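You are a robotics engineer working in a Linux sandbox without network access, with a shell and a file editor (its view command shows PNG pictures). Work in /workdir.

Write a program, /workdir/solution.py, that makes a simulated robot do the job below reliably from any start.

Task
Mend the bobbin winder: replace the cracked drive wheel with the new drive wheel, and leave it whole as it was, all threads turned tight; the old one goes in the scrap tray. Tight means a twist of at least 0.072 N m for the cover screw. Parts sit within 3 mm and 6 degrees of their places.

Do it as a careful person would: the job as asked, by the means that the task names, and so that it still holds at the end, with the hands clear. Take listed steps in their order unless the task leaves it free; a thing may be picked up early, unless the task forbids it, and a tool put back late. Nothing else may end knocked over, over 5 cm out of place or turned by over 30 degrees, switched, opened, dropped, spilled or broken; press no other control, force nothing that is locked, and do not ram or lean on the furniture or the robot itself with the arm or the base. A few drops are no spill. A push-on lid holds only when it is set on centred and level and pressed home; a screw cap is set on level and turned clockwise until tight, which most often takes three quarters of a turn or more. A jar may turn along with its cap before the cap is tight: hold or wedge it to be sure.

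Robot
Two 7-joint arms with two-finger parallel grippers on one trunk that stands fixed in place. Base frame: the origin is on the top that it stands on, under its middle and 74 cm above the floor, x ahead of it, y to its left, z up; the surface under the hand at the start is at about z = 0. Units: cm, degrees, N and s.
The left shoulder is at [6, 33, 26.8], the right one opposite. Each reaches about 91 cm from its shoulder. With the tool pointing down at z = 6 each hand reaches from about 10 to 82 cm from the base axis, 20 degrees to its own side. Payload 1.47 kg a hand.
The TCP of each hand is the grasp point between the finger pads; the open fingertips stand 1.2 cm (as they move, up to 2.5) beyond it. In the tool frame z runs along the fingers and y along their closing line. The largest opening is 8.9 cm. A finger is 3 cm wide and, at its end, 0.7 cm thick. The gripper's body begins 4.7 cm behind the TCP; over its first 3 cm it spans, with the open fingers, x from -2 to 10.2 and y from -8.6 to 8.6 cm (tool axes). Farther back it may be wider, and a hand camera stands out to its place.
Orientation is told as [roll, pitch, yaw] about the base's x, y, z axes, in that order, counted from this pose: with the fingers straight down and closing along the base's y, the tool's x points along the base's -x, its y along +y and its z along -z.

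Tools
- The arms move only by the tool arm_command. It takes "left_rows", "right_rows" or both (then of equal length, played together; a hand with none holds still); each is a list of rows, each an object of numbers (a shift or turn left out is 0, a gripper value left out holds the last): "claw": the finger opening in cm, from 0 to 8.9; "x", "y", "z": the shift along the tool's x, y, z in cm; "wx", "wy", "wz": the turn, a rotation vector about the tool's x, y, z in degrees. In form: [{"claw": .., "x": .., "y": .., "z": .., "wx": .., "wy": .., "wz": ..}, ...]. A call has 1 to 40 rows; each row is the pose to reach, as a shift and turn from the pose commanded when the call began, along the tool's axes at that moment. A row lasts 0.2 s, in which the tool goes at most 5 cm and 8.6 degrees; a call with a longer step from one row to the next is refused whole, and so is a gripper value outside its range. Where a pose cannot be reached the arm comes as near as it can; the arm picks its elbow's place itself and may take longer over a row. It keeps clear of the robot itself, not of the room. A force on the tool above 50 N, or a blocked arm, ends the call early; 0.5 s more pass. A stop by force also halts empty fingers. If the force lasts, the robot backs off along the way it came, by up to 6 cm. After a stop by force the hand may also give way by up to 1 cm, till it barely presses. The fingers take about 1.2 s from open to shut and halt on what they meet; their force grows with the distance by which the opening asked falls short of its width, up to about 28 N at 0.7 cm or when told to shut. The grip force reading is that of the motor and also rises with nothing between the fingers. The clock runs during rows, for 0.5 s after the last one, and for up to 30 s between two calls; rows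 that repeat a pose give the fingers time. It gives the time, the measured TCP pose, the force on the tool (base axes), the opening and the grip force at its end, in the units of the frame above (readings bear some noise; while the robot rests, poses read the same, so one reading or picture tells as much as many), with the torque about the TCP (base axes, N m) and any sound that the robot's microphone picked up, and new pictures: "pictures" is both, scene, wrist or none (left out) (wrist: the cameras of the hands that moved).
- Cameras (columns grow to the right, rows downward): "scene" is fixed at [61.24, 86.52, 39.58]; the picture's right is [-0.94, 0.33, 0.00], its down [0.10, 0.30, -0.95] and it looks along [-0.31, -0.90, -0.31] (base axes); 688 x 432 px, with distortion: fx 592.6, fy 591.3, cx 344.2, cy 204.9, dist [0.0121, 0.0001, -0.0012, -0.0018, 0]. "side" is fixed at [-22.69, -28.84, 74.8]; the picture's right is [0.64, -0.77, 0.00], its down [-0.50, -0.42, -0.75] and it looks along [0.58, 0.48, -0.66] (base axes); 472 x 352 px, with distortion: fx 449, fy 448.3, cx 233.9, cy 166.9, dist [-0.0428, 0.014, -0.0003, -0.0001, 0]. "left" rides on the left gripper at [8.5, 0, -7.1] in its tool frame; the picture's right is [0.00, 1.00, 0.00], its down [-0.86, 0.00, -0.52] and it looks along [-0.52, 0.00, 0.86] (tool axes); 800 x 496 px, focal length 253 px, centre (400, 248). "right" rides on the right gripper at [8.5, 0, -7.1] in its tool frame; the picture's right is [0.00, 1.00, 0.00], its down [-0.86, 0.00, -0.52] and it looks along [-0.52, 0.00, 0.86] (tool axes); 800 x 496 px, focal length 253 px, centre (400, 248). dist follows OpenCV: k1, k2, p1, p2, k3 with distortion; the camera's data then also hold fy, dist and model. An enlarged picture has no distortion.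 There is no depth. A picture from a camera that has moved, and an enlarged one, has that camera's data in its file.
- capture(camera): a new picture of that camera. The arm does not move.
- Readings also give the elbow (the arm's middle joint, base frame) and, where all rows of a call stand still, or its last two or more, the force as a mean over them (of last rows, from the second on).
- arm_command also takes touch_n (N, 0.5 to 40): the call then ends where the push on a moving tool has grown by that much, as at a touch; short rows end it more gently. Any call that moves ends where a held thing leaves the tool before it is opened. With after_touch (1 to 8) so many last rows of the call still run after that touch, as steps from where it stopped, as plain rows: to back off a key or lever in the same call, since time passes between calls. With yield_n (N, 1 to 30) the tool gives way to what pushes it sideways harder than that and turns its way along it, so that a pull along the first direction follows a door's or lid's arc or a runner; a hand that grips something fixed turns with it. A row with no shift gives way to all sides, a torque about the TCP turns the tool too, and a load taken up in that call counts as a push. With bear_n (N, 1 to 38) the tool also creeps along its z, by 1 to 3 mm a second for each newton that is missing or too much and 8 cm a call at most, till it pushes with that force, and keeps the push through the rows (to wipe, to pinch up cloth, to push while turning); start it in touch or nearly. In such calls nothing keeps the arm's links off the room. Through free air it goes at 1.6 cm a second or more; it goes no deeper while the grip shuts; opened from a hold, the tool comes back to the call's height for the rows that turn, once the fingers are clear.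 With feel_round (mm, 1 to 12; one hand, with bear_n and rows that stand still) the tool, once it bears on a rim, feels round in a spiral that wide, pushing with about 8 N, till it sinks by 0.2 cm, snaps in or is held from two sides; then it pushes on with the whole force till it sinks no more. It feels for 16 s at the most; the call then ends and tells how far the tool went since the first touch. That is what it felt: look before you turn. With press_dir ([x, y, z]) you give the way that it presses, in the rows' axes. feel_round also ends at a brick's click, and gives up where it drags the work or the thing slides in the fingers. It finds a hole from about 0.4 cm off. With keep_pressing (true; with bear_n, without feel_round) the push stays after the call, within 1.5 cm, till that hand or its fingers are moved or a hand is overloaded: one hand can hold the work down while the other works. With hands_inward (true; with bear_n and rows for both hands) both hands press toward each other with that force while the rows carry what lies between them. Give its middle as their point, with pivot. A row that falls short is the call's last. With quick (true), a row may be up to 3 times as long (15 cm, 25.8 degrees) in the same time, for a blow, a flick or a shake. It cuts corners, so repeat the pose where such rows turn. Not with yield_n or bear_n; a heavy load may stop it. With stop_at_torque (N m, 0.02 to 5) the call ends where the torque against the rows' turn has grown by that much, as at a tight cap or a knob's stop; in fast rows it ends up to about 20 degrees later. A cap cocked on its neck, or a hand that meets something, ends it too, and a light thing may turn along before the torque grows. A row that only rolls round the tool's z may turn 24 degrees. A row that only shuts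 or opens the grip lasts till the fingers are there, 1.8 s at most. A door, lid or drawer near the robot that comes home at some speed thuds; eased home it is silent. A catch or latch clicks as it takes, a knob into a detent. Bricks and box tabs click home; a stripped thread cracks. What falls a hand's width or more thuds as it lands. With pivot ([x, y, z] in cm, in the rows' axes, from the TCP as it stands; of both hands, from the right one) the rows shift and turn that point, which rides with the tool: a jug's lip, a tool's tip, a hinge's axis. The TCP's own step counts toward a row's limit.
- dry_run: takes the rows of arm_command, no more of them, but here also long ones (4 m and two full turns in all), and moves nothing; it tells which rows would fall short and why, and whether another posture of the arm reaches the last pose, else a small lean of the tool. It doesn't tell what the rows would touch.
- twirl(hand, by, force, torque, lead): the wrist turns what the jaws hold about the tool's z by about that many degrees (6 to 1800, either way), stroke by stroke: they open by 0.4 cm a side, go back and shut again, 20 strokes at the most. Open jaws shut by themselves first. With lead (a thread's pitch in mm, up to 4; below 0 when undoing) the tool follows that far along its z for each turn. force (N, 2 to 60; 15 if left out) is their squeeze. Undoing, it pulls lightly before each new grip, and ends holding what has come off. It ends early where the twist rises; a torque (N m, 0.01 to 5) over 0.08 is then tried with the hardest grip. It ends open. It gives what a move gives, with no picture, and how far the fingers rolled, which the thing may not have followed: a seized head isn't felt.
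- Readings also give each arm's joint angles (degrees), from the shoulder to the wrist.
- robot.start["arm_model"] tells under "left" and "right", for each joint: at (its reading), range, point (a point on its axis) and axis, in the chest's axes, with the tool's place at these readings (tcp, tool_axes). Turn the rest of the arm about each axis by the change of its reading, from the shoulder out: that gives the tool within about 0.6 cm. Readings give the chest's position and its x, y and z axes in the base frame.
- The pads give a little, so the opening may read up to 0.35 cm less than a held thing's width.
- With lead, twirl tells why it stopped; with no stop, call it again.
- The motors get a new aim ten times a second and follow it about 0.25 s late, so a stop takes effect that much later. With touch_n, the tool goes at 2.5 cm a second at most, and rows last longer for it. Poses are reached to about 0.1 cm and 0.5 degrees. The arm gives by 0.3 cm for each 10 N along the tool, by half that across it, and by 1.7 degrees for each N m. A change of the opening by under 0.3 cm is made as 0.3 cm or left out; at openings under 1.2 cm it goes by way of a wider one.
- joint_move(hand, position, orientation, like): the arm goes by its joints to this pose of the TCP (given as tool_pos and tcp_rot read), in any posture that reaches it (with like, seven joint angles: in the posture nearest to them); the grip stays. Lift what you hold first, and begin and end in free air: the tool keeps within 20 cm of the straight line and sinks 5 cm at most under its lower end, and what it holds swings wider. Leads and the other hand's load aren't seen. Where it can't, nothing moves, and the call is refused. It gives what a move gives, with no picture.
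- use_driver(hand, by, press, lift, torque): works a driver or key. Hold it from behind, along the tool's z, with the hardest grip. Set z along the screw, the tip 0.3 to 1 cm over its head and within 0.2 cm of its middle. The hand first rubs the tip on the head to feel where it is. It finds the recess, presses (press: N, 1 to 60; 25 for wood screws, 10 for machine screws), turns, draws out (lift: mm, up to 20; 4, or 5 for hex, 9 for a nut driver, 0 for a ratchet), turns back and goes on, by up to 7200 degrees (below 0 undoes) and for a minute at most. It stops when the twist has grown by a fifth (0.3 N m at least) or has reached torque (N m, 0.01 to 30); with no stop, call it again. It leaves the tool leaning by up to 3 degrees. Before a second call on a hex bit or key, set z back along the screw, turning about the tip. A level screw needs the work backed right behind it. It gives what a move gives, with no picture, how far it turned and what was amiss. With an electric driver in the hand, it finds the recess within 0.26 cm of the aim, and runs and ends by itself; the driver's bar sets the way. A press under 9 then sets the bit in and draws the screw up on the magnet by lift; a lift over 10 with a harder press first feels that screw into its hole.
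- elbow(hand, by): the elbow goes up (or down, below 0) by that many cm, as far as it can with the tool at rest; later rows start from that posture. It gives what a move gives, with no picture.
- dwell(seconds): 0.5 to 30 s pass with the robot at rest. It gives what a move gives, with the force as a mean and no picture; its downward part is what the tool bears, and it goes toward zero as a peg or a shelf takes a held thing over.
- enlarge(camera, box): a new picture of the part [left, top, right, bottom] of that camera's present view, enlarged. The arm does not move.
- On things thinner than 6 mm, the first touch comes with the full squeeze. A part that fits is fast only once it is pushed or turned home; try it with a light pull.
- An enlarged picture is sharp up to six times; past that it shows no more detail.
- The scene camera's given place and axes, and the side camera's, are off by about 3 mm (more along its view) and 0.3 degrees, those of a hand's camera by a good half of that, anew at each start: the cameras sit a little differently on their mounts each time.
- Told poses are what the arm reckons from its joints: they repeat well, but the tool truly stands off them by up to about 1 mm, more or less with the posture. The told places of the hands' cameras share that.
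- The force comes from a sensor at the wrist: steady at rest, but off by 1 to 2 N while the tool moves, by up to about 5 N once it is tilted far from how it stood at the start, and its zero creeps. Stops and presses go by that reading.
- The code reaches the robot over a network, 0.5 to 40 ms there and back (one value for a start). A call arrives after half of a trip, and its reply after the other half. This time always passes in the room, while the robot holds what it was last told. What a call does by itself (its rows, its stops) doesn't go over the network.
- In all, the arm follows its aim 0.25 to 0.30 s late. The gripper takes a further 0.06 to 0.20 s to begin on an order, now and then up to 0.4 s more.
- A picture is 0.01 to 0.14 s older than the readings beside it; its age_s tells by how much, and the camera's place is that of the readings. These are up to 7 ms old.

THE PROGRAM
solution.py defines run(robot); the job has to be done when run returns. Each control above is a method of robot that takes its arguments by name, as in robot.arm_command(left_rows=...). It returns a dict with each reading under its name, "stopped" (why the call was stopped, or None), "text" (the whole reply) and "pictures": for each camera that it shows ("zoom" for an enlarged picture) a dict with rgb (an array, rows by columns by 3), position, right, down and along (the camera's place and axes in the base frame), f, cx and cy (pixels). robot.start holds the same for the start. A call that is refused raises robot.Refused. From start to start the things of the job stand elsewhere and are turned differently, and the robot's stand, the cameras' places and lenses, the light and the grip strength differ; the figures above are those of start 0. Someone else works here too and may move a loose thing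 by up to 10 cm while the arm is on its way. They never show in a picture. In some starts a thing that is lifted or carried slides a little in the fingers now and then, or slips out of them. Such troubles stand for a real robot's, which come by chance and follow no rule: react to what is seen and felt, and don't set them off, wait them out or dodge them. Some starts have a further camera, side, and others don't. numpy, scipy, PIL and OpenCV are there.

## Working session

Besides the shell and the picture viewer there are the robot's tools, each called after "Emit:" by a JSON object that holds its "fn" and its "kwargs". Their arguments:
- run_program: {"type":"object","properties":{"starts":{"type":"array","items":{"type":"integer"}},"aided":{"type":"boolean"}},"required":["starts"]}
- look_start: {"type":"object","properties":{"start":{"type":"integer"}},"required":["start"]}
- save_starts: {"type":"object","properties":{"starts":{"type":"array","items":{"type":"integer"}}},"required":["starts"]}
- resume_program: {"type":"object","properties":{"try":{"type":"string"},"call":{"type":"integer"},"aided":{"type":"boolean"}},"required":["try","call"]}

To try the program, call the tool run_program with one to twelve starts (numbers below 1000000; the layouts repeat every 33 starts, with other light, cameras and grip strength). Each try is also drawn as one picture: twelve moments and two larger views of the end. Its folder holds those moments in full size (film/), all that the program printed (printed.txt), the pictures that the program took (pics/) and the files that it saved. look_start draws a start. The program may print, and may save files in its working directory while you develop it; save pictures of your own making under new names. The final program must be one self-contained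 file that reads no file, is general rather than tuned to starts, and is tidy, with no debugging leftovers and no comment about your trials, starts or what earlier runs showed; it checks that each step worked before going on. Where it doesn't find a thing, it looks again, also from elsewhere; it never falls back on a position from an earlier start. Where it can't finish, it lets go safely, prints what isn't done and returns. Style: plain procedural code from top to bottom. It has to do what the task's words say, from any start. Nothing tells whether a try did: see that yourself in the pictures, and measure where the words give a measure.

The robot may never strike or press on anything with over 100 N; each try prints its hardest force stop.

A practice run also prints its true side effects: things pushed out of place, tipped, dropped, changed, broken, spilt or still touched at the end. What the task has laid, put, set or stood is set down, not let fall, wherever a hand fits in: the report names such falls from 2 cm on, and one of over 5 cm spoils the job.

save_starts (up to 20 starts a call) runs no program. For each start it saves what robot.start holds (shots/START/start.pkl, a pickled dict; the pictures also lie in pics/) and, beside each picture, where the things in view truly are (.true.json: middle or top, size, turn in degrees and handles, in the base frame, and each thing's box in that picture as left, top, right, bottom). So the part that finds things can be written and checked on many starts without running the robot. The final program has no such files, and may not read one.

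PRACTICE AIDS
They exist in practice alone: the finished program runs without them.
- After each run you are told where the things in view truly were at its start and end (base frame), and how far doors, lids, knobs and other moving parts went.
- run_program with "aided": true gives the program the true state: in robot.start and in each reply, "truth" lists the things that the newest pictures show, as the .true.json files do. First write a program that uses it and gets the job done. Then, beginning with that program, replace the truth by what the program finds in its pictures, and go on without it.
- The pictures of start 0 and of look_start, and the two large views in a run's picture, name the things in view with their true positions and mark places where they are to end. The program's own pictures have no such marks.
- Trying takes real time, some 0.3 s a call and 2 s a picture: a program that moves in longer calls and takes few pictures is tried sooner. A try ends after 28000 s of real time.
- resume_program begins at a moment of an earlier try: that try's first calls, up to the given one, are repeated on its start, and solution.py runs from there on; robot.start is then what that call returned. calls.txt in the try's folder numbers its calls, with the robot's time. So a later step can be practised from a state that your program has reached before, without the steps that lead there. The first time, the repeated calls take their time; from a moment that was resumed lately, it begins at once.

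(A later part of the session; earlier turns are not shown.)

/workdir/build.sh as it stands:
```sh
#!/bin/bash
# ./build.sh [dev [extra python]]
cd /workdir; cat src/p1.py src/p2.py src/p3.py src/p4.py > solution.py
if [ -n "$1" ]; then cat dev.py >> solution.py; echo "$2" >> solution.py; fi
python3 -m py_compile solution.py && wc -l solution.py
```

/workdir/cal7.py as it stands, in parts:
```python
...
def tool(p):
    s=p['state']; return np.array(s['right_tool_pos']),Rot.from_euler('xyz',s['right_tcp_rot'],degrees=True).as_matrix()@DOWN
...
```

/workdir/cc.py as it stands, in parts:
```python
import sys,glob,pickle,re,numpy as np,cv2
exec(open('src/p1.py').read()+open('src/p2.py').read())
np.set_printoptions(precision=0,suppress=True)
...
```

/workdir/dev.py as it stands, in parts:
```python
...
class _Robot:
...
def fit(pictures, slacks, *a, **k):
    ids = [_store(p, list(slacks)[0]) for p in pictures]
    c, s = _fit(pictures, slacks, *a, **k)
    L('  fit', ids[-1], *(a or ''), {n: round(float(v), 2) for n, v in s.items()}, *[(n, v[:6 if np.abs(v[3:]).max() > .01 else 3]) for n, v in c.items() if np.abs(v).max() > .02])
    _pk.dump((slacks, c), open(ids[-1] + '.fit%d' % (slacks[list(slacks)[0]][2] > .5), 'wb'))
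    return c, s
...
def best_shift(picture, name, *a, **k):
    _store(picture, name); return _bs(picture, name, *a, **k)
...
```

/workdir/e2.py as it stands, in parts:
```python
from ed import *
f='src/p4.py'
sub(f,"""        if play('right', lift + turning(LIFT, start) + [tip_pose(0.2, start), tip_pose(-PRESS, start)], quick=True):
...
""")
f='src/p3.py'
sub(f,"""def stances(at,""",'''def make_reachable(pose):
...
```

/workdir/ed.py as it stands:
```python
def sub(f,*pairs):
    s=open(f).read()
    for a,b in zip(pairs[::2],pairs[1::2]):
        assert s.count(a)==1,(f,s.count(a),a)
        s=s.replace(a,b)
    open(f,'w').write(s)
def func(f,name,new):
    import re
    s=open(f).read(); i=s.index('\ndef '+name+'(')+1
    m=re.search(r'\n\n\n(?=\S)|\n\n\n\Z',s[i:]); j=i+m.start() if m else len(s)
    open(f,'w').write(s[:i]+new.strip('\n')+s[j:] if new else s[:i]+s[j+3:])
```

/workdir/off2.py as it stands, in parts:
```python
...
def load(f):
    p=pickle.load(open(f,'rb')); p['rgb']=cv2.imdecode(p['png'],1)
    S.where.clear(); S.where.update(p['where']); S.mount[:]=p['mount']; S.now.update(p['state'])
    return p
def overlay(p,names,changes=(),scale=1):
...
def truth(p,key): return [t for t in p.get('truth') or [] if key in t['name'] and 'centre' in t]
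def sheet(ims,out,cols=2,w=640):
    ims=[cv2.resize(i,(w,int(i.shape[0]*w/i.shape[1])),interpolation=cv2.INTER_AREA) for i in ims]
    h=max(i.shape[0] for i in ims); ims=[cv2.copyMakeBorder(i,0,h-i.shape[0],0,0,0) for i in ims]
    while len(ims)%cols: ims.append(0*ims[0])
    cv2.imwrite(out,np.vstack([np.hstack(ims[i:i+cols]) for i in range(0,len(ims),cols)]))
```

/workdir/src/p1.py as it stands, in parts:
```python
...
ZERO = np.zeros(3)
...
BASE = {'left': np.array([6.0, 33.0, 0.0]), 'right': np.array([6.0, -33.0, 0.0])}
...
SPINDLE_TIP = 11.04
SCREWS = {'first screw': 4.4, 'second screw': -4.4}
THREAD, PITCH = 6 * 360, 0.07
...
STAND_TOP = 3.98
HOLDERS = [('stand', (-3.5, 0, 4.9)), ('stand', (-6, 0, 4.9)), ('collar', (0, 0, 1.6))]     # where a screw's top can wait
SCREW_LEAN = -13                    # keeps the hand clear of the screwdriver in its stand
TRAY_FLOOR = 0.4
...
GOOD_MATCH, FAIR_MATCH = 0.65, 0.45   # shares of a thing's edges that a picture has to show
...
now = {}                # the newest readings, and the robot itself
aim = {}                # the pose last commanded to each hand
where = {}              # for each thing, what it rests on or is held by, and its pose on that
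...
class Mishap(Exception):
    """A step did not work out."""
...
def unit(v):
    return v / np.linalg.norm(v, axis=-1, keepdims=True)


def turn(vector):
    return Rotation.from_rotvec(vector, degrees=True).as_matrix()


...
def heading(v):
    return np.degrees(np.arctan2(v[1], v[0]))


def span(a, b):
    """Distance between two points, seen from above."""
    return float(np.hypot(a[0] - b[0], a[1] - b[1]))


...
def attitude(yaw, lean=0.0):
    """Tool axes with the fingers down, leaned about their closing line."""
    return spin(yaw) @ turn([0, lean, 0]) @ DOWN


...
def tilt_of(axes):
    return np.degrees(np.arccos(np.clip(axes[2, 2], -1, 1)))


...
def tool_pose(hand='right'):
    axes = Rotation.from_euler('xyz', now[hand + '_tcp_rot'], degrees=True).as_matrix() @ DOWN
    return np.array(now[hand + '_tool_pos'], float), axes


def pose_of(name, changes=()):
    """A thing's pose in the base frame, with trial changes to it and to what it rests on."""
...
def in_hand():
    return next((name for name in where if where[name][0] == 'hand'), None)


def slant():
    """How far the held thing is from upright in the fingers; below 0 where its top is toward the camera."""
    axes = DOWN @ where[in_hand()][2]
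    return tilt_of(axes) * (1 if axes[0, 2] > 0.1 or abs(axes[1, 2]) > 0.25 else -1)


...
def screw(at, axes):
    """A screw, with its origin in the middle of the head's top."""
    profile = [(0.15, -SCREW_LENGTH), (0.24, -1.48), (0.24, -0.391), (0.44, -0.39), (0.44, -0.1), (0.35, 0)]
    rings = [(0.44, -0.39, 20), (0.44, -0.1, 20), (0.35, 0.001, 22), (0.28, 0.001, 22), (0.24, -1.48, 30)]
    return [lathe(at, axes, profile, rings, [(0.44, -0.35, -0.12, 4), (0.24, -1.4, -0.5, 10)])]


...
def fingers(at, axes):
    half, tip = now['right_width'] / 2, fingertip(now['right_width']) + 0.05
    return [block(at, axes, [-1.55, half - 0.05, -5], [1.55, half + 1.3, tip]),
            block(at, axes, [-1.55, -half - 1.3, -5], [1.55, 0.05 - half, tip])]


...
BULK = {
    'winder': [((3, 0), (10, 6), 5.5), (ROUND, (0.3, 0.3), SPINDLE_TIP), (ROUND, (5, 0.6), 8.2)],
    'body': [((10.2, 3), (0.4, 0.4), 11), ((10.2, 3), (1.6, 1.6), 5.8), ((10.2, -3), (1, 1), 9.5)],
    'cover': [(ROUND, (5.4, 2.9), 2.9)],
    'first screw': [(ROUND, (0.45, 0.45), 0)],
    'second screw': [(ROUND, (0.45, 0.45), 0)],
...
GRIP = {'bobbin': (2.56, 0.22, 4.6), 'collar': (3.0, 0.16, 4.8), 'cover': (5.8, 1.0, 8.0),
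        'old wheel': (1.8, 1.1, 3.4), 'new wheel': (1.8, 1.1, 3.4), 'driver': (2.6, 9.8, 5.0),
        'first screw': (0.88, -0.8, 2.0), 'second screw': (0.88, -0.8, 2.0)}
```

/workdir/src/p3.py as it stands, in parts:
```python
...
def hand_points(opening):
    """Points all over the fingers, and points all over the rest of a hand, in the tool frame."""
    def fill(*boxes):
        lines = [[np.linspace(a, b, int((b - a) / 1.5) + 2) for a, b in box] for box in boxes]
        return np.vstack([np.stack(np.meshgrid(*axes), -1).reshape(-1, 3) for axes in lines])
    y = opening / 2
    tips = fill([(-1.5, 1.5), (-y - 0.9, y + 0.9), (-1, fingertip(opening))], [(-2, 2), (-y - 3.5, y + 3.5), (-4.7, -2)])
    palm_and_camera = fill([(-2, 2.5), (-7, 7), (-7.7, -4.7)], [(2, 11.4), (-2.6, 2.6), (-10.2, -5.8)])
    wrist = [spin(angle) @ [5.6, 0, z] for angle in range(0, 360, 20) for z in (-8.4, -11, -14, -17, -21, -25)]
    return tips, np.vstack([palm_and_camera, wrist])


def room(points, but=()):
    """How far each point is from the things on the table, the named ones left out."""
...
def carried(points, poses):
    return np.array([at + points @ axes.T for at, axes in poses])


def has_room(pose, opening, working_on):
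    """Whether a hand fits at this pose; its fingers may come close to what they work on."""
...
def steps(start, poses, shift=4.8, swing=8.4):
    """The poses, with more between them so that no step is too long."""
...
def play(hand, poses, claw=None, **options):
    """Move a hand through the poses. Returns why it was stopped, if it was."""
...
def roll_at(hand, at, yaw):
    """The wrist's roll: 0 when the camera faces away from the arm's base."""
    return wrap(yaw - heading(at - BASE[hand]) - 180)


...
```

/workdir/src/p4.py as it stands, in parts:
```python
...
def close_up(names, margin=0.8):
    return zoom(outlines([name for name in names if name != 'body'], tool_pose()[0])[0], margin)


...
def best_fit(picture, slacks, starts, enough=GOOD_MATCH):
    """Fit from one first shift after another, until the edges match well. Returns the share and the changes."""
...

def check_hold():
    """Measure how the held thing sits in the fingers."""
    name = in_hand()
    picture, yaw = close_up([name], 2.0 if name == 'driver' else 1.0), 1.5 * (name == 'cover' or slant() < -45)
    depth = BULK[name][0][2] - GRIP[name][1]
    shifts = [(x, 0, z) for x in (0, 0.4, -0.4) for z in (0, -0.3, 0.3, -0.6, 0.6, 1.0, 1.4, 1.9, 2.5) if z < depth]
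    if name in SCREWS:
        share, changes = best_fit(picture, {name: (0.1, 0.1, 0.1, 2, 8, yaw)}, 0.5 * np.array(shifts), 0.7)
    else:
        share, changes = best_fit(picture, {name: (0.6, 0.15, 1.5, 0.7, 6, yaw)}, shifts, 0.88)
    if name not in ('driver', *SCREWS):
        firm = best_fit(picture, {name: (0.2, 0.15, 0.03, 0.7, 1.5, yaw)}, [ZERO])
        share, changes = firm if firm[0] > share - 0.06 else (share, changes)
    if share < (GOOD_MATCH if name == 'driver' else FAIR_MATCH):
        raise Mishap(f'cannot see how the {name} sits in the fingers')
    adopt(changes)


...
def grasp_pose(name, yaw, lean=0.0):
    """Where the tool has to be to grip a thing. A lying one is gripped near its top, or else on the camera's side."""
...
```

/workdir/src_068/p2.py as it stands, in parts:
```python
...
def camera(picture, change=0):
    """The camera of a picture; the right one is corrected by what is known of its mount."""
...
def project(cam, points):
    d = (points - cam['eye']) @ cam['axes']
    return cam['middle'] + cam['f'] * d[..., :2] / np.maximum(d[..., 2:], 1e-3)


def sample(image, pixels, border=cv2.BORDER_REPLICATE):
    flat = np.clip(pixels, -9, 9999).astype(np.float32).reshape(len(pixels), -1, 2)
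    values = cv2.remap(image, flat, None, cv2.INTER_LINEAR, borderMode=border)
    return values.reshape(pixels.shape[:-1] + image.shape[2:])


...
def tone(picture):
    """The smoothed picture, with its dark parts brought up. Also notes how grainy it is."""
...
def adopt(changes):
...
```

```bash
cd /workdir && cat > tmp.py <<'E'
from off2 import *
# stand poses of all runs' states -> roll for along-axis grip, room at both holes
seen={}
for f in sorted(glob.glob('runs/0[3-7]*_start*/step03.state')):
    n=int(f.split('start')[1].split('/')[0])%33
    st=pickle.load(open(f,'rb'))
    if 'wall' in st['where']: seen[n]=st
for n in sorted(seen):
    S.where.clear(); S.where.update({k.replace('pins','body'):v for k,v in seen[n]['where'].items()})
    S.now.update(right_tool_pos=[0,0,0],right_tcp_rot=[0,0,0])
    out=[]
    for x in (-3.5,-6):
        S.where['first screw']='stand',np.array([x,0,4.9]),S.LEVEL
        at=S.pose_of('first screw')[0]; h=S.heading(S.pose_of('stand')[1][:,0])
        out.append([(a,int(S.roll_at('right',at,h+a))) for a in (0,-15,15,90,180,270) if S.has_room(S.grasp_pose('first screw',h+a,-13),2.0,'stand')])
    print(n,np.round(at[:2]),round(S.span(at,S.BASE['right'])),*out)
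E
python3 tmp.py | cut -c1-200
```

```text
0 [ 34. -18.] 32 [(0, 69), (-15, 54), (15, 84)] [(0, 64), (-15, 49), (15, 79)]
1 [ 50. -29.] 44 [(0, 129), (-15, 114), (15, 144)] [(0, 127), (-15, 112)]
2 [ 45. -27.] 40 [(0, 126), (-15, 111), (15, 141)] [(0, 123), (-15, 108), (15, 138)]
3 [ 47. -26.] 42 [(0, 133), (-15, 118), (15, 148)] [(0, 130), (-15, 115), (15, 145)]
4 [ 52. -27.] 47 [(0, 134), (-15, 119), (15, 149)] [(0, 132), (-15, 117), (15, 147)]
5 [ 41. -31.] 35 [(15, 146)] [(15, 143)]
6 [ 55. -26.] 49 [(0, 134), (-15, 119), (15, 149)] [(0, 132), (-15, 117), (15, 147)]
7 [ 49. -29.] 43 [(0, 129), (-15, 114), (15, 144)] []
9 [ 47. -24.] 42 [(0, 130), (-15, 115), (15, 145)] [(0, 128), (-15, 113), (15, 143)]
10 [ 50. -26.] 45 [(0, 133), (-15, 118), (15, 148)] [(0, 131), (-15, 116), (15, 146)]
11 [ 49. -26.] 44 [] []
12 [ 47. -21.] 43 [] [(0, 132), (15, 147)]
13 [ 25. -35.] 19 [(-15, 96)] []
14 [ 38. -21.] 35 [] []
15 [ 48. -26.] 43 [(0, 133), (-15, 118), (15, 148)] [(0, 131), (-15, 116), (15, 146)]
16 [ 46. -28.] 40 [(0, 128), (-15, 113), (15, 143)] [(0, 125), (-15, 110), (15, 140)]
17 [ 43. -26.] 37 [(0, 123), (-15, 108), (15, 138)] [(0, 120), (-15, 105), (15, 135)]
18 [ 24. -41.] 20 [] []
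20 [ 37. -18.] 35 [(0, 78), (-15, 63), (15, 93)] [(0, 74), (-15, 59), (15, 89)]
21 [ 24. -40.] 20 [(-15, 104)] []
22 [ 27. -38.] 21 [(0, 120), (-15, 105), (15, 135)] [(-15, 99)]
23 [ 48. -31.] 42 [(-15, 116)] []
24 [ 37. -36.] 31 [(0, 110), (-15, 95), (15, 125)] [(0, 106), (-15, 91), (15, 121)]
25 [ 46. -27.] 41 [(0, 134), (-15, 119), (15, 149)] [(0, 131), (-15, 116), (15, 146)]
26 [ 30. -36.] 24 [(0, 113), (-15, 98), (15, 128)] [(0, 108), (15, 123)]
27 [ 47. -24.] 42 [(0, 129), (-15, 114), (15, 144)] [(0, 127), (-15, 112), (15, 142)]
28 [ 26. -39.] 21 [(0, 113), (-15, 98), (15, 128)] [(-15, 92)]
29 [ 45. -23.] 41 [(0, 120), (-15, 105), (15, 135)] [(0, 117), (-15, 102), (15, 132)]
30 [ 32. -14.] 32 [(0, 58), (-15, 43)] [(0, 54), (-15, 39)]
31 [ 44. -28.] 39 [(0, 127), (-15, 112), (15, 142)] [(0, 124), (-15, 109), (15, 139)]
32 [ 48. -27.] 42 [(0, 126), (-15, 111), (15, 141)] [(0, 124), (-15, 109), (15, 139)]
```

```bash
cd /workdir && cat > tmp.py <<'E'
from off2 import *
seen={}
for f in sorted(glob.glob('runs/0[3-7]*_start*/step03.state')):
    n=int(f.split('start')[1].split('/')[0])%33
    st=pickle.load(open(f,'rb'))
    if 'wall' in st['where']: seen[n]=st,f
for n in sorted(seen):
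    S.where.clear(); S.where.update({k.replace('pins','body'):v for k,v in seen[n][0]['where'].items()})
    S.now.update(right_tool_pos=[0,0,0],right_tcp_rot=[0,0,0])
    out=[]
    for x in (-3.5,-6):
        S.where['first screw']='stand',np.array([x,0,4.9]),S.LEVEL
        at=S.pose_of('first screw')[0]; h=S.heading(S.pose_of('stand')[1][:,0])
        out.append([a for a in range(-165,181,15) if S.has_room(S.grasp_pose('first screw',h+a,-13),2.0,'stand')])
        pose=S.grasp_pose('first screw',h,-13); body=S.carried(S.hand_points(2)[1],[pose])
        d={k:round(float(S.room(body,[o for o in S.where if o!=k]).min()),2) for k in S.where}
        out.append(min(d.items(),key=lambda kv:kv[1]))
    print(n,seen[n][1][5:17],np.round(S.pose_of('driver')[0],2),*out)
E
python3 tmp.py | cut -c1-200
```

```text
0 058_start99/ [ 34.48 -24.48   0.5 ] [-30, -15, 0, 15, 30] ('driver', 1.12) [-45, -30, -15, 0, 15, 30, 45] ('driver', 1.35)
1 073_start100 [ 53.91 -33.62   0.5 ] [-30, -15, 0, 15, 30] ('driver', 1.12) [-45, -30, -15, 0] ('driver', 1.35)
2 048_start68/ [ 49.34 -31.72   0.5 ] [-30, -15, 0, 15, 30] ('driver', 1.12) [-45, -30, -15, 0, 15, 30, 45] ('driver', 1.35)
3 048_start69/ [ 52.   -30.19   0.5 ] [-30, -15, 0, 15, 30] ('driver', 1.12) [-45, -30, -15, 0, 15, 30, 45] ('body', 1.18)
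4 043_start4/s [ 56.96 -30.57   0.5 ] [-30, -15, 0, 15, 30] ('driver', 1.12) [-45, -30, -15, 0, 15, 30, 45] ('driver', 1.35)
5 048_start71/ [ 44.76 -35.15   0.5 ] [-30, 15, 30] ('body', 0.47) [-45, 15, 30, 45] ('body', 0.47)
6 073_start105 [ 59.24 -30.19   0.5 ] [-30, -15, 0, 15, 30] ('driver', 1.12) [-45, -30, -15, 0, 15, 30, 45] ('driver', 1.35)
7 048_start73/ [ 52.76 -33.62   0.5 ] [-30, -15, 0, 15, 30] ('driver', 1.12) [-45, -30, 30, 45] ('body', 0.43)
9 048_start75/ [ 52.   -28.29   0.5 ] [-30, -15, 0, 15, 30] ('driver', 1.12) [-45, -30, -15, 0, 15, 30, 45] ('driver', 1.35)
10 048_start76/ [ 54.67 -30.19   0.5 ] [-30, -15, 0, 15, 30] ('driver', 1.12) [-45, -30, -15, 0, 15, 30, 45] ('driver', 1.35)
11 048_start77/ [ 53.91 -29.43   0.5 ] [-30] ('body', -0.17) [] ('body', 0.43)
12 055_start78/ [ 52.   -24.48   0.5 ] [30] ('body', 0.64) [-45, 0, 15, 30, 45] ('body', 1.04)
13 073_start112 [ 25.71 -40.48   0.5 ] [-30, -15] ('body', 0.69) [-45] ('body', 0.33)
14 055_start80/ [ 42.48 -25.24   0.5 ] [-30, 30] ('body', 0.42) [-45, -30, 30, 45] ('body', 0.41)
15 055_start81/ [ 52.76 -30.19   0.5 ] [-30, -15, 0, 15, 30] ('driver', 1.12) [-45, -30, -15, 0, 15, 30, 45] ('driver', 1.35)
16 055_start82/ [ 50.1  -32.86   0.5 ] [-30, -15, 0, 15, 30] ('driver', 1.12) [-45, -30, -15, 0, 15, 30, 45] ('driver', 1.35)
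17 050_start83/ [ 46.67 -30.19   0.5 ] [-30, -15, 0, 15, 30] ('driver', 1.12) [-45, -30, -15, 0, 15, 30, 45] ('driver', 1.35)
18 055_start84/ [ 24.19 -46.96   0.5 ] [] ('body', 0.41) [] ('body', 0.58)
20 055_start86/ [ 38.29 -24.1    0.5 ] [-30, -15, 0, 15, 30] ('driver', 1.12) [-45, -30, -15, 0, 15, 30, 45] ('driver', 1.35)
21 073_start120 [ 24.57 -46.19   0.5 ] [-30, -15] ('body', 0.12) [-45, -30] ('body', 0.1)
22 058_start88/ [ 27.62 -44.29   0.5 ] [-30, -15, 0, 15, 30] ('driver', 1.12) [-45, -30, -15] ('body', 0.56)
23 058_start89/ [ 52.   -35.53   0.5 ] [-30, -15] ('body', 0.42) [-45, -30, 45] ('body', 0.56)
24 058_start90/ [ 38.29 -42.38   0.5 ] [-30, -15, 0, 15, 30] ('driver', 1.12) [-45, -30, -15, 0, 15, 30, 45] ('driver', 1.35)
25 058_start91/ [ 50.86 -30.95   0.5 ] [-30, -15, 0, 15, 30] ('driver', 1.12) [-45, -30, -15, 0, 15, 30, 45] ('driver', 1.35)
26 058_start92/ [ 30.67 -42.38   0.5 ] [-30, -15, 0, 15, 30] ('driver', 1.12) [-45, 0, 15, 30, 45] ('body', 0.81)
27 058_start93/ [ 51.62 -27.53   0.5 ] [-30, -15, 0, 15, 30] ('driver', 1.12) [-45, -30, -15, 0, 15, 30, 45] ('driver', 1.35)
28 058_start94/ [ 26.48 -44.67   0.5 ] [-30, -15, 0, 15, 30] ('driver', 1.12) [-45, -30, -15, 30] ('body', 0.56)
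29 058_start95/ [ 49.34 -27.53   0.5 ] [-30, -15, 0, 15, 30] ('driver', 1.12) [-45, -30, -15, 0, 15, 30, 45] ('driver', 1.35)
30 058_start96/ [ 31.81 -19.52   0.5 ] [-30, -15, 0] ('driver', 1.12) [-45, -30, -15, 0] ('driver', 1.35)
31 058_start97/ [ 48.19 -32.48   0.5 ] [-30, -15, 0, 15, 30] ('driver', 1.12) [-45, -30, -15, 0, 15, 30, 45] ('driver', 1.35)
32 058_start98/ [ 52.   -31.72   0.5 ] [-30, -15, 0, 15, 30] ('driver', 1.12) [-45, -30, -15, 0, 15, 30, 45] ('driver', 1.35)
```

```bash
cd /workdir && cat > tmp.py <<'E'
from off2 import *
seen={}
for f in sorted(glob.glob('runs/0[3-7]*_start*/step03.state')):
    n=int(f.split('start')[1].split('/')[0])%33
    st=pickle.load(open(f,'rb'))
    if 'wall' in st['where']: seen[n]=st,f
S.BULK['driver']=[(S.ROUND,(1.25,1.25),14.3)]
for n in (5,7,11,12,13,14,18,21,23):
    S.where.clear(); S.where.update({k.replace('pins','body'):v for k,v in seen[n][0]['where'].items()})
    S.now.update(right_tool_pos=[0,0,0],right_tcp_rot=[0,0,0])
    s=S.pose_of('stand'); w=S.pose_of('winder')
    print(n,'pin',((w[0]+w[1]@[10.2,3,0]-s[0])@s[1])[:2],'post',((w[0]+w[1]@[10.2,-3,0]-s[0])@s[1])[:2])
    for lean,hh in ((-8,-.7),(-10,-.74)):
      out=[]
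      S.GRIP['first screw']=(.88,hh,2.0)
      for x in (-3.5,-6):
        S.where['first screw']='stand',np.array([x,0,4.9]),S.LEVEL
        at=S.pose_of('first screw')[0]; h=S.heading(S.pose_of('stand')[1][:,0])
        out.append([a for a in range(-170,181,10) if S.has_room(S.grasp_pose('first screw',h+a,lean),2.0,'stand')])
      print('   ',lean,*out)
E
python3 tmp.py | cut -c1-200; ls runs/073_start120/film runs/073_start120/pics | head -30 | tr '\n' ' '
```

```text
5 pin [-20.15   8.33] post [-17.59   2.91]
    -8 [0] [-40, -30, -20, -10, 0, 10, 20, 30, 40]
    -10 [-10, 0, 10] [-50, -40, -30, -20, -10, 0, 10, 20, 30, 40, 50]
7 pin [-21.23   5.23] post [-18.82  -0.27]
    -8 [0] [-40, -30, -20, -10, 0, 10, 20, 30, 40]
    -10 [-10, 0, 10] [-50, -40, -30, -20, -10, 0, 10, 20, 30, 40, 50]
11 pin [-12.08  -0.01] post [-11.65  -5.99]
    -8 [] [-40, -30, 30, 40]
    -10 [] []
12 pin [-16.96   5.08] post [-14.17  -0.23]
    -8 [0] [0, 10, 20, 30, 40]
    -10 [-10, 0, 10] [-50, 0, 10, 20, 30, 40, 50]
13 pin [-17.51   3.34] post [-17.82  -2.65]
    -8 [0] [-40, 10, 20]
    -10 [-10, 0, 10] [-50, -40, 10, 20]
14 pin [-22.23   4.33] post [-17.92   0.15]
    -8 [0] [-40, -30, -20, -10, 0, 10, 20, 30, 40]
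    -10 [-10, 0, 10] [-50, -40, -30, -20, -10, 0, 10, 20, 30, 40, 50]
18 pin [-15.13   4.65] post [-16.91  -1.08]
    -8 [0] [0, 10, 20, 30]
    -10 [0, 10] [-50, 0, 10, 20]
21 pin [-15.99  -0.65] post [-19.81  -5.28]
    -8 [] [-40, -30, -20, 30]
    -10 [] [-50, -40, -30, -20]
23 pin [-19.99   2.11] post [-16.68  -2.89]
    -8 [0] [-40, -30, -20, -10, 0, 10, 20, 30, 40]
    -10 [-10, 0, 10] [-50, -40, -30, -20, -10, 0, 10, 20, 30, 40, 50]
runs/073_start120/film: 00_0s.png 01_25s.png 02_87s.png 03_113s.png 04_160s.png 05_200s.png 06_281s.png 07_349s.png 08_468s.png 09_584s.png 10_762s.png 11_806s.png  runs/073_start120/pics: 000_left.json 000_left.png 000_right.json 000_right.png 000_scene.json 000_scene.png 000_side.json 000_side.png 005_left.json 005_left.png 010_right.json 010_right.png 017_zoom.json 017_zoom.png 018_zoom.json 
```

```bash
cd /workdir && cat > x9.py <<'E'
def run(robot):
    now.update(robot.start, robot=_Robot(robot)); now['mishaps']=0
    for hand in BASE: aim[hand] = tool_pose(hand)
    sc=robot.start['pictures']['scene']
    k=0
    for yaw in (-18, 72):
        pose=(np.array([47,42,27.]), attitude(yaw))
        play('left', steps(aim['left'], [pose]), 2.0)
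        cam=camera(dict(sc,hand='scene')); at,ax=tool_pose('left')
        px=project(cam, at+np.array([[x,y,z] for x in(-8,13) for y in (-9,9) for z in (-16,3)])@ax.T)
        r=robot.enlarge(camera='scene', box=np.round(np.r_[np.maximum(px.min(0),0),np.minimum(px.max(0),(688,432))]).astype(int).tolist())
        p=dict(r['pictures']['zoom'],hand='scene'); im=p['rgb'][...,::-1].copy(); cam=camera(p)
        im=np.uint8(255*(im/255)**.5)
        for x,y in project(cam, at+np.vstack(hand_points(2.0))@ax.T): cv2.circle(im,(int(x),int(y)),1,(255,0,255),-1)
        cv2.imwrite(f'side{k}.png',im); k+=1
E
./build.sh dev "$(cat x9.py)"
```

```text
1880 solution.py
```

Emit:
{"fn": "run_program", "kwargs": {"starts": [0], "aided": true}}

```text
start 0: the program ran to its end; ended at 4 s after 4 calls; force stops 0; side effects: none; picture: runs/074_start0/film.png
truly, at the start (base frame, cm): bobbin winder middle [18.6, 1.2, 5.5], turned -88.0 degrees; new drive wheel middle [41.3, 9.1, 1.1], turned -4.0 degrees; wheel cover middle [18.5, 4.2, 6.9], turned -88.0 degrees; bobbin middle [18.5, 4.2, 10.0], turned -88.0 degrees; cover screw middle [18.4, 8.6, 8.0], turned -88.0 degrees; bobbin collar middle [18.5, 4.2, 9.0], turned -88.0 degrees; scrap top [35.8, 27.7, 0.4], turned -109.0 degrees; leaflet middle [56.7, 11.9, 13.3], turned -93.0 degrees; scrap tray middle [35.8, 27.7, 1.1], turned -109.0 degrees; cross screwdriver middle [34.1, -24.1, 7.8], turned -90.0 degrees
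truly, at the end (base frame, cm): bobbin winder middle [18.6, 1.2, 5.5], turned -88.0 degrees; new drive wheel middle [41.3, 9.1, 1.1], turned -4.0 degrees; wheel cover middle [18.5, 4.2, 6.9], turned -88.0 degrees; bobbin middle [18.5, 4.2, 10.0], turned -88.0 degrees; bobbin collar middle [18.5, 4.2, 9.0], turned -88.0 degrees; scrap top [35.8, 27.7, 0.4], turned -109.0 degrees; leaflet middle [56.7, 11.9, 13.3], turned -93.0 degrees; scrap tray middle [35.8, 27.7, 1.1], turned -109.0 degrees; cross screwdriver middle [34.1, -24.1, 7.8], turned -90.0 degrees
```

```bash
cd /workdir && python3 -c "
import cv2,numpy as np
from off2 import sheet
sheet([cv2.imread(f'runs/074_start0/side{k}.png') for k in (0,1)],'/tmp/v.png',2,640)"
```

```text
(no output)
```

View /tmp/v.png

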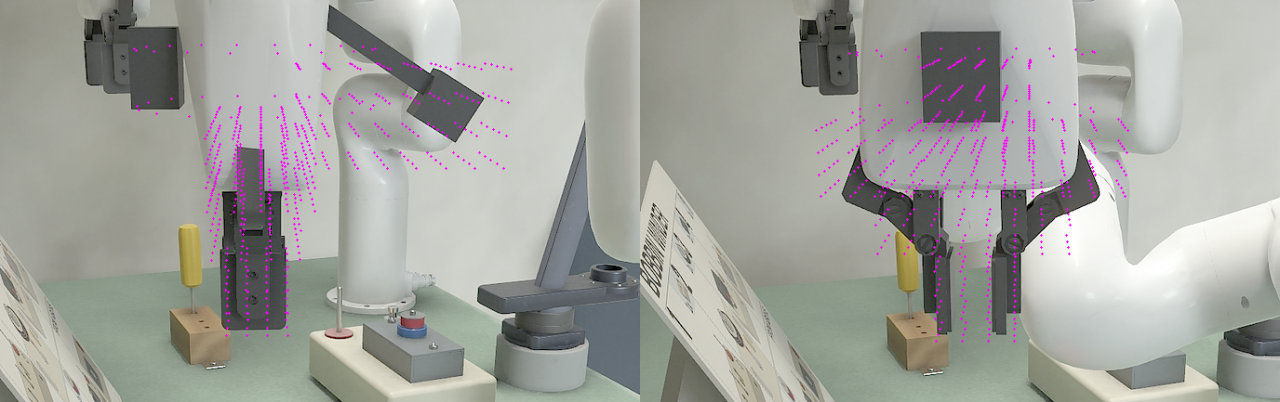

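```bash
cd /workdir && python3 - <<'E'
from ed import *
sub('src/p3.py',"""    palm_and_camera = fill([(-2, 2.5), (-7, 7), (-7.7, -4.7)], [(2, 11.4), (-2.6, 2.6), (-10.2, -5.8)])
""","""    palm = fill([(-2, 2.5), (-min(7, y + 4.8), min(7, y + 4.8)), (-7.7, -4.7)])
    lens = fill([(7, 10.4), (-2.4, 2.4), (-7.7, -6.2)], [(2, 11.4), (-2.4, 2.4), (-10.2, -7.8)])
""","np.vstack([palm_and_camera, wrist])","np.vstack([palm, lens, wrist])")
E
cat > tmp.py <<'E'
from off2 import *
seen={}
for f in sorted(glob.glob('runs/0[3-7]*_start*/step03.state')):
    n=int(f.split('start')[1].split('/')[0])%33
    st=pickle.load(open(f,'rb'))
    if 'wall' in st['where']: seen[n]=st,f
for n in sorted(seen):
    S.where.clear(); S.where.update({k.replace('pins','body'):v for k,v in seen[n][0]['where'].items()})
    S.now.update(right_tool_pos=[0,0,0],right_tcp_rot=[0,0,0])
    out=[]
    for x in (-3.5,-6):
        S.where['first screw']='stand',np.array([x,0,4.9]),S.LEVEL
        at=S.pose_of('first screw')[0]; h=S.heading(S.pose_of('stand')[1][:,0])
        out.append([a for a in (0,-8,8,-16,16,-30,30,-45,45,-60,60,-75,75) if S.has_room(S.grasp_pose('first screw',h+a,-13),2.0,'stand')])
    print(n,*out)
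E
python3 tmp.py | cut -c1-200 | grep -v "\[0, -8, 8, -16, 16, -30, 30\] \[0, -8, 8, -16, 16, -30, 30, -45, 45"
```

```text
1 [0, -8, 8, -16, 16, -30, 30] [0, -8, 8, -16, -30, -45]
11 [-30, 30] [0, -8, 8, -16, 16, -30, 30]
12 [0, -8, 8, -16, 16, -30, 30] [0, 8, 16, 30, -45, 45]
13 [0, -8, 8, -16, 16, -30] [8, 16, -45]
18 [0, 8, 16] [0, 8]
21 [-16, -30] [-30, -45]
22 [0, -8, 8, -16, 16, -30, 30] [0, -8, 8, -16, 16, -30, -45]
28 [0, -8, 8, -16, 16, -30, 30] [0, -8, 8, -16, 16, -30, 30, -45]
30 [0, -8, 8, -16, 16, -30, 30] [0, -8, 8, -16, -30, -45]
```

```bash
cd /workdir && python3 - <<'E'
from ed import *
sub('src/p1.py',"""HOLDERS = [('stand', (-3.5, 0, 4.9)), ('stand', (-6, 0, 4.9)), ('collar', (0, 0, 1.6))]     # where a screw's top can wait
""","""HOLDERS = [('stand', (-6, 0, 4.9)), ('stand', (-3.5, 0, 4.9)), ('collar', (0, 0, 1.6))]     # for a screw's top
""")
func('src/p4.py','check_hold','''
def swing_screw(picture, name):
    """Note the tilt about the fingers' closing line in which the held screw matches the picture best."""
    def guess(angle):
        tilted = turn([0, angle, 0]) @ axes
        where[name] = 'hand', at + 0.25 * (tilted - axes)[:, 2], tilted
        shift, score = best_shift(picture, name, slides @ tool_pose()[1].T)
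        return score, ('hand', where[name][1] + shift @ tool_pose()[1], tilted)

    def merit(hold):
        where[name] = hold
        shares = fit([picture], {name: (0.2, 0.1, 0.1, 2, 4, 0)}, ZERO, (0.1, 0.06, 0.04))[1]
        return shares['all'] + shares['count'] / 200
    _, at, axes = where[name]
    slides = np.array([(x, y, 0) for x in np.arange(-0.8, 0.81, 0.02) for y in (-0.06, -0.03, 0, 0.03, 0.06)])
    guesses = sorted(map(guess, range(-96, 97, 6)), key=lambda hit: -hit[0])
    where[name] = max((hold for _, hold in guesses[:6]), key=merit)


def check_hold():
    """Measure how the held thing sits in the fingers."""
    name = in_hand()
    picture, yaw = close_up([name], 2.0 if name == 'driver' else 1.0), 1.5 * (name == 'cover' or slant() < -45)
    depth = BULK[name][0][2] - GRIP[name][1]
    shifts = [(x, 0, z) for x in (0, 0.4, -0.4) for z in (0, -0.3, 0.3, -0.6, 0.6, 1.0, 1.4, 1.9, 2.5) if z < depth]
    if name in SCREWS:
        swing_screw(picture, name)
        share, changes = best_fit(picture, {name: (0.2, 0.1, 0.1, 2, 4, 0)}, [ZERO])
    else:
        share, changes = best_fit(picture, {name: (0.6, 0.15, 1.5, 0.7, 6, yaw)}, shifts, 0.88)
    if name not in ('driver', *SCREWS):
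        firm = best_fit(picture, {name: (0.2, 0.15, 0.03, 0.7, 1.5, yaw)}, [ZERO])
        share, changes = firm if firm[0] > share - 0.06 else (share, changes)
    if share < (GOOD_MATCH if name == 'driver' else FAIR_MATCH):
        raise Mishap(f'cannot see how the {name} sits in the fingers')
    adopt(changes)
''')
E
cat > t3.py <<'E'
from off2 import *
import time
ims=[]
for f in sorted(glob.glob(sys.argv[1])):
    p=load(f); name=S.in_hand()
    if name not in S.SCREWS: continue
    S.close_up=lambda *a:p; sh=[]
    bf=S.fit
    def spy(*a,**k):
        r=bf(*a,**k); sh.append((round(float(r[1]['all']),2),int(r[1]['count']),round(S.slant()))); return r
    S.fit=spy
    b=S.pose_of(name); t0=time.process_time()
    try: S.check_hold(); ok=''
    except S.Mishap: ok='MISHAP'
    S.fit=bf
    at,ax=S.pose_of(name); c=at-.8*ax[:,2]
    t=min(truth(p,'cover screw') or [dict(centre=c,tilt=-1)],key=lambda t:np.linalg.norm(t['centre']-c))
    print(f[5:22],'tilt',round(S.tilt_of(ax)),t['tilt'],'err',(c-t['centre'])@S.tool_pose()[1],'moved',(at-b[0])@S.tool_pose()[1],sh[0],sh[-1],ok,'%.1f'%(time.process_time()-t0))
    ims.append(overlay(p,[name])[100:400,250:570])
sheet(ims[:40],'/tmp/v.png',8,200)
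E
python3 t3.py 'runs/073*/*screw.pkl' | cut -c1-170
```

```text
073_start100/017_ tilt 1 0 err [ 0.13  0.01 -0.09] moved [ 0.05 -0.03 -0.09] (0.74, 71, 13) (0.74, 71, 13)  0.4
073_start100/022_ tilt 1 0 err [ 0.11 -0.01 -0.09] moved [ 0.12 -0.01 -0.09] (0.81, 75, 13) (0.82, 76, 13)  0.4
073_start100/046_ tilt 1 3 err [-0.08 -0.03 -0.06] moved [-0.04 -0.07 -0.04] (0.76, 73, 12) (0.73, 70, 12)  0.4
073_start100/050_ tilt 30 24 err [ 0.07 -0.01 -0.18] moved [-0.36 -0.    0.02] (0.54, 52, 32) (0.53, 52, 38)  0.4
073_start105/016_ tilt 9 0 err [-0.13 -0.    0.05] moved [ 0.01  0.02 -0.02] (0.66, 63, 13) (0.74, 69, -1)  0.4
073_start105/022_ tilt 3 0 err [-0.06 -0.01  0.01] moved [-0.01 -0.   -0.02] (0.68, 63, 13) (0.74, 69, 7)  0.4
073_start105/040_ tilt 1 2 err [ 0.03  0.   -0.1 ] moved [-0.06  0.01 -0.07] (0.67, 62, 9) (0.76, 71, 15)  0.4
073_start105/044_ tilt 22 20 err [ 0.08  0.02 -0.17] moved [-0.34  0.02  0.03] (0.55, 56, 36) (0.53, 55, 36)  0.4
073_start112/016_ tilt 8 0 err [-0.17  0.02  0.06] moved [ 0.03 -0.03 -0.02] (0.66, 63, 13) (0.71, 67, -1)  0.4
073_start112/021_ tilt 9 0 err [-0.11 -0.01 -0.03] moved [ 0.03  0.05 -0.01] (0.74, 69, 13) (0.77, 72, -1)  0.4
073_start112/041_ tilt 2 2 err [-0.06  0.01 -0.04] moved [-0.02  0.08 -0.02] (0.67, 62, 11) (0.69, 63, -5)  0.4
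073_start112/045_ tilt 21 18 err [ 0.    0.01 -0.08] moved [-0.41 -0.01  0.08] (0.57, 56, 44) (0.48, 48, 38)  0.4
073_start112/049_ tilt 66 68 err [ 0.06  0.03 -0.02] moved [1.06 0.   0.02] (0.66, 43, -47) (0.69, 51, -53)  0.4
073_start112/051_ tilt 77 68 err [-0.1  -0.    0.11] moved [1.03 0.03 0.16] (0.49, 38, -59) (0.53, 48, -65)  0.4
073_start112/055_ tilt 66 69 err [-0.09 -0.02  0.15] moved [ 1.11 -0.04  0.06] (0.57, 39, -47) (0.57, 44, -53)  0.4
073_start112/059_ tilt 43 68 err [0.49 0.07 0.19] moved [0.41 0.05 0.12] (0.51, 41, -59) (0.61, 42, 55)  0.4
073_start112/061_ tilt 54 68 err [-0.08  0.05  0.24] moved [1.06 0.06 0.02] (0.46, 31, -47) (0.57, 42, -41)  0.4
073_start112/063_ tilt 64 68 err [-0.2  -0.02  0.2 ] moved [1.03 0.   0.12] (0.47, 41, -59) (0.54, 42, -53)  0.4
073_start120/017_ tilt 1 0 err [ 0.1   0.03 -0.01] moved [-0.01  0.05 -0.05] (0.7, 68, 13) (0.7, 64, 13)  0.4
073_start120/022_ tilt 1 0 err [ 0.05  0.05 -0.04] moved [ 0.    0.05 -0.05] (0.68, 69, 13) (0.69, 70, 13)  0.4
073_start120/047_ tilt 2 2 err [ 0.11  0.07 -0.04] moved [ 0.03  0.08 -0.05] (0.68, 69, 11) (0.67, 68, 11)  0.4
073_start120/051_ tilt 17 18 err [ 0.14  0.03 -0.09] moved [-0.31  0.08  0.01] (0.56, 56, 42) (0.71, 74, 31)  0.4
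```

View /tmp/v.png

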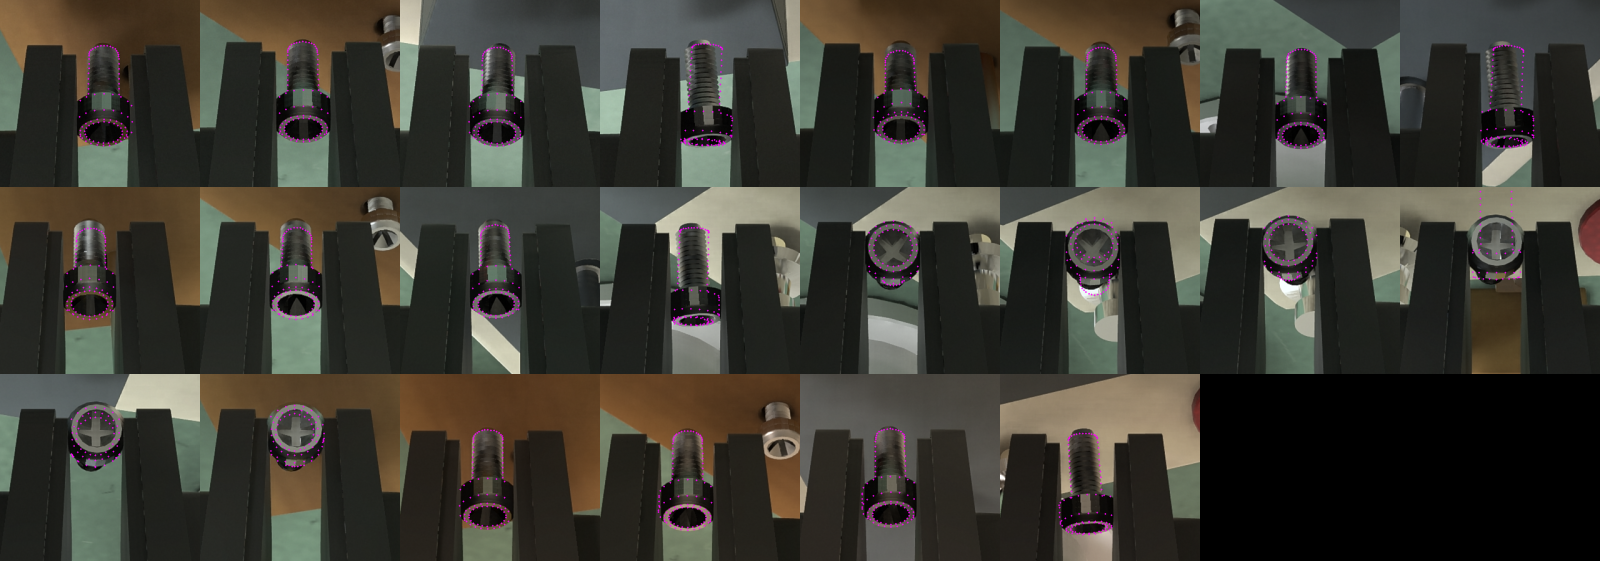

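```bash
cd /workdir && cat > tmp.py <<'E'
from off2 import *
ims=[]
for f in ('073_start100/050_first_screw','073_start120/051_first_screw','073_start105/016_first_screw','073_start112/016_first_screw'):
    p=load('runs/'+f+'.pkl'); name=S.in_hand(); S.close_up=lambda *a:p
    if '016' not in f: S.check_hold()
    p['rgb']=np.uint8(255*(p['rgb']/255)**.6)
    ims.append(overlay(p,[name],scale=4)[4*150:4*350,4*360:4*460])
sheet(ims,'/tmp/v.png',4,400)
E
python3 tmp.py
```

```text
(no output)
```

View /tmp/v.png

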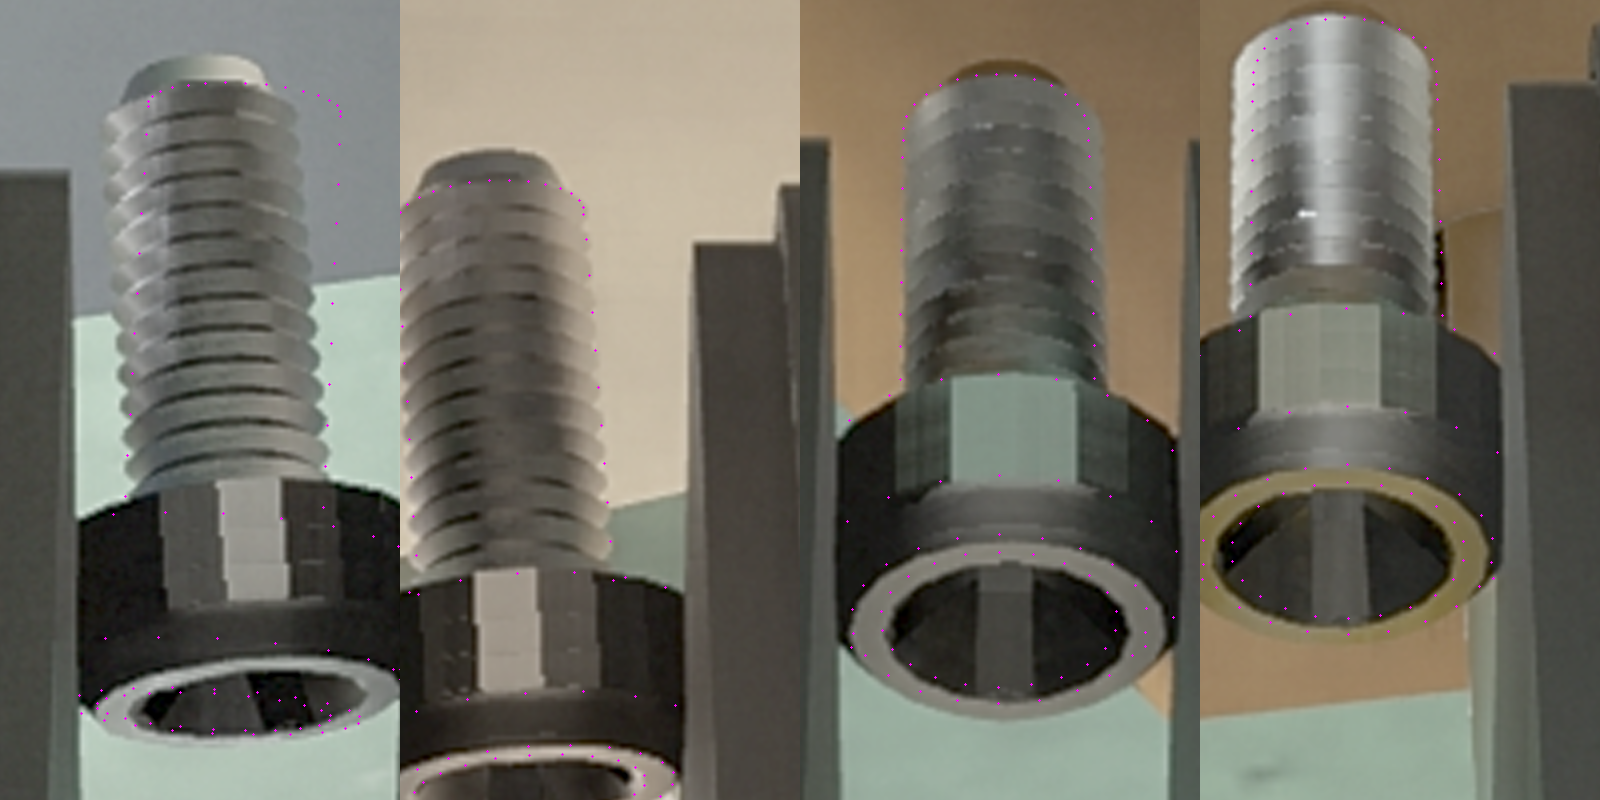

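```bash
cd /workdir && cat > tmp.py <<'E'
from off2 import *
from scipy.optimize import least_squares
files=[f for f in sorted(glob.glob('runs/073*/0[12]*screw.pkl'))]
P=[]
for f in files:
    p=load(f); n=S.in_hand()
    if n in S.SCREWS: P.append((p,S.camera(p),S.pose_of(n),S.tool_pose()))
rings=np.array([(0.44, -0.39), (0.44, -0.09), (0.365, 0.0), (0.28, 0.0), (0.24, -1.48),(0.18,-1.6)])
def score(k,rings,sh,which=None):
    p,cam,(at,ax),tool=P[k]; at=at+tool[1]@sh; e=(cam['eye']-at)@ax; a0=np.arctan2(e[1],e[0]); s=[]
    for i,(r,z) in enumerate(rings):
        a=a0+np.linspace(-1,1,30)*(3.1 if i in(2,3) else .6 if i==5 else 1.3)
        def px(rr): return S.project(cam,at+np.c_[rr*np.cos(a),rr*np.sin(a),0*a+z]@ax.T)
        q=px(r); t=S.unit(np.gradient(q,axis=0))@[[0,1],[-1,0]]
        s.append(np.sqrt(np.linalg.norm(S.sample(S.tone(p),q+t)-S.sample(S.tone(p),q-t),axis=-1)).mean())
    return np.mean(s) if which is None else s[which]
sh=[np.zeros(3) for _ in P]
for it in range(3):
    for k in range(len(P)):
        w=.2 if it==0 else .03
        c=[sh[k]+(x,y,0) for x in np.linspace(-w,w,41 if it==0 else 13) for y in np.linspace(-w/2,w/2,21 if it==0 else 7)]
        sh[k]=max(c,key=lambda s:score(k,rings,s))
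    for i in range(len(rings)):
        c=[rings[i]+(a,b) for a in np.linspace(-.03,.03,13) for b in (np.linspace(-.06,.06,13) if i!=3 else [0])]
        def tot(v):
            r=rings.copy(); r[i]=v; return sum(score(k,r,sh[k],i) for k in range(len(P)))
        rings[i]=max(c,key=tot)
    print(np.round(rings,3).tolist())
print(np.array(sh))
E
python3 tmp.py
```

```text
[[0.43, -0.42], [0.43, -0.09], [0.365, 0.01], [0.285, 0.0], [0.26, -1.48], [0.155, -1.57]]
[[0.425, -0.43], [0.425, -0.1], [0.37, 0.01], [0.285, 0.0], [0.26, -1.48], [0.125, -1.6]]
[[0.43, -0.43], [0.43, -0.1], [0.37, 0.01], [0.285, 0.0], [0.255, -1.49], [0.095, -1.63]]
[[-0.03 -0.04  0.  ]
 [ 0.04 -0.01  0.  ]
 [-0.03  0.02  0.  ]
 [-0.02  0.    0.  ]
 [-0.01 -0.03  0.  ]
 [-0.    0.05  0.  ]
 [-0.06  0.04  0.  ]
 [-0.04  0.05  0.  ]]
```

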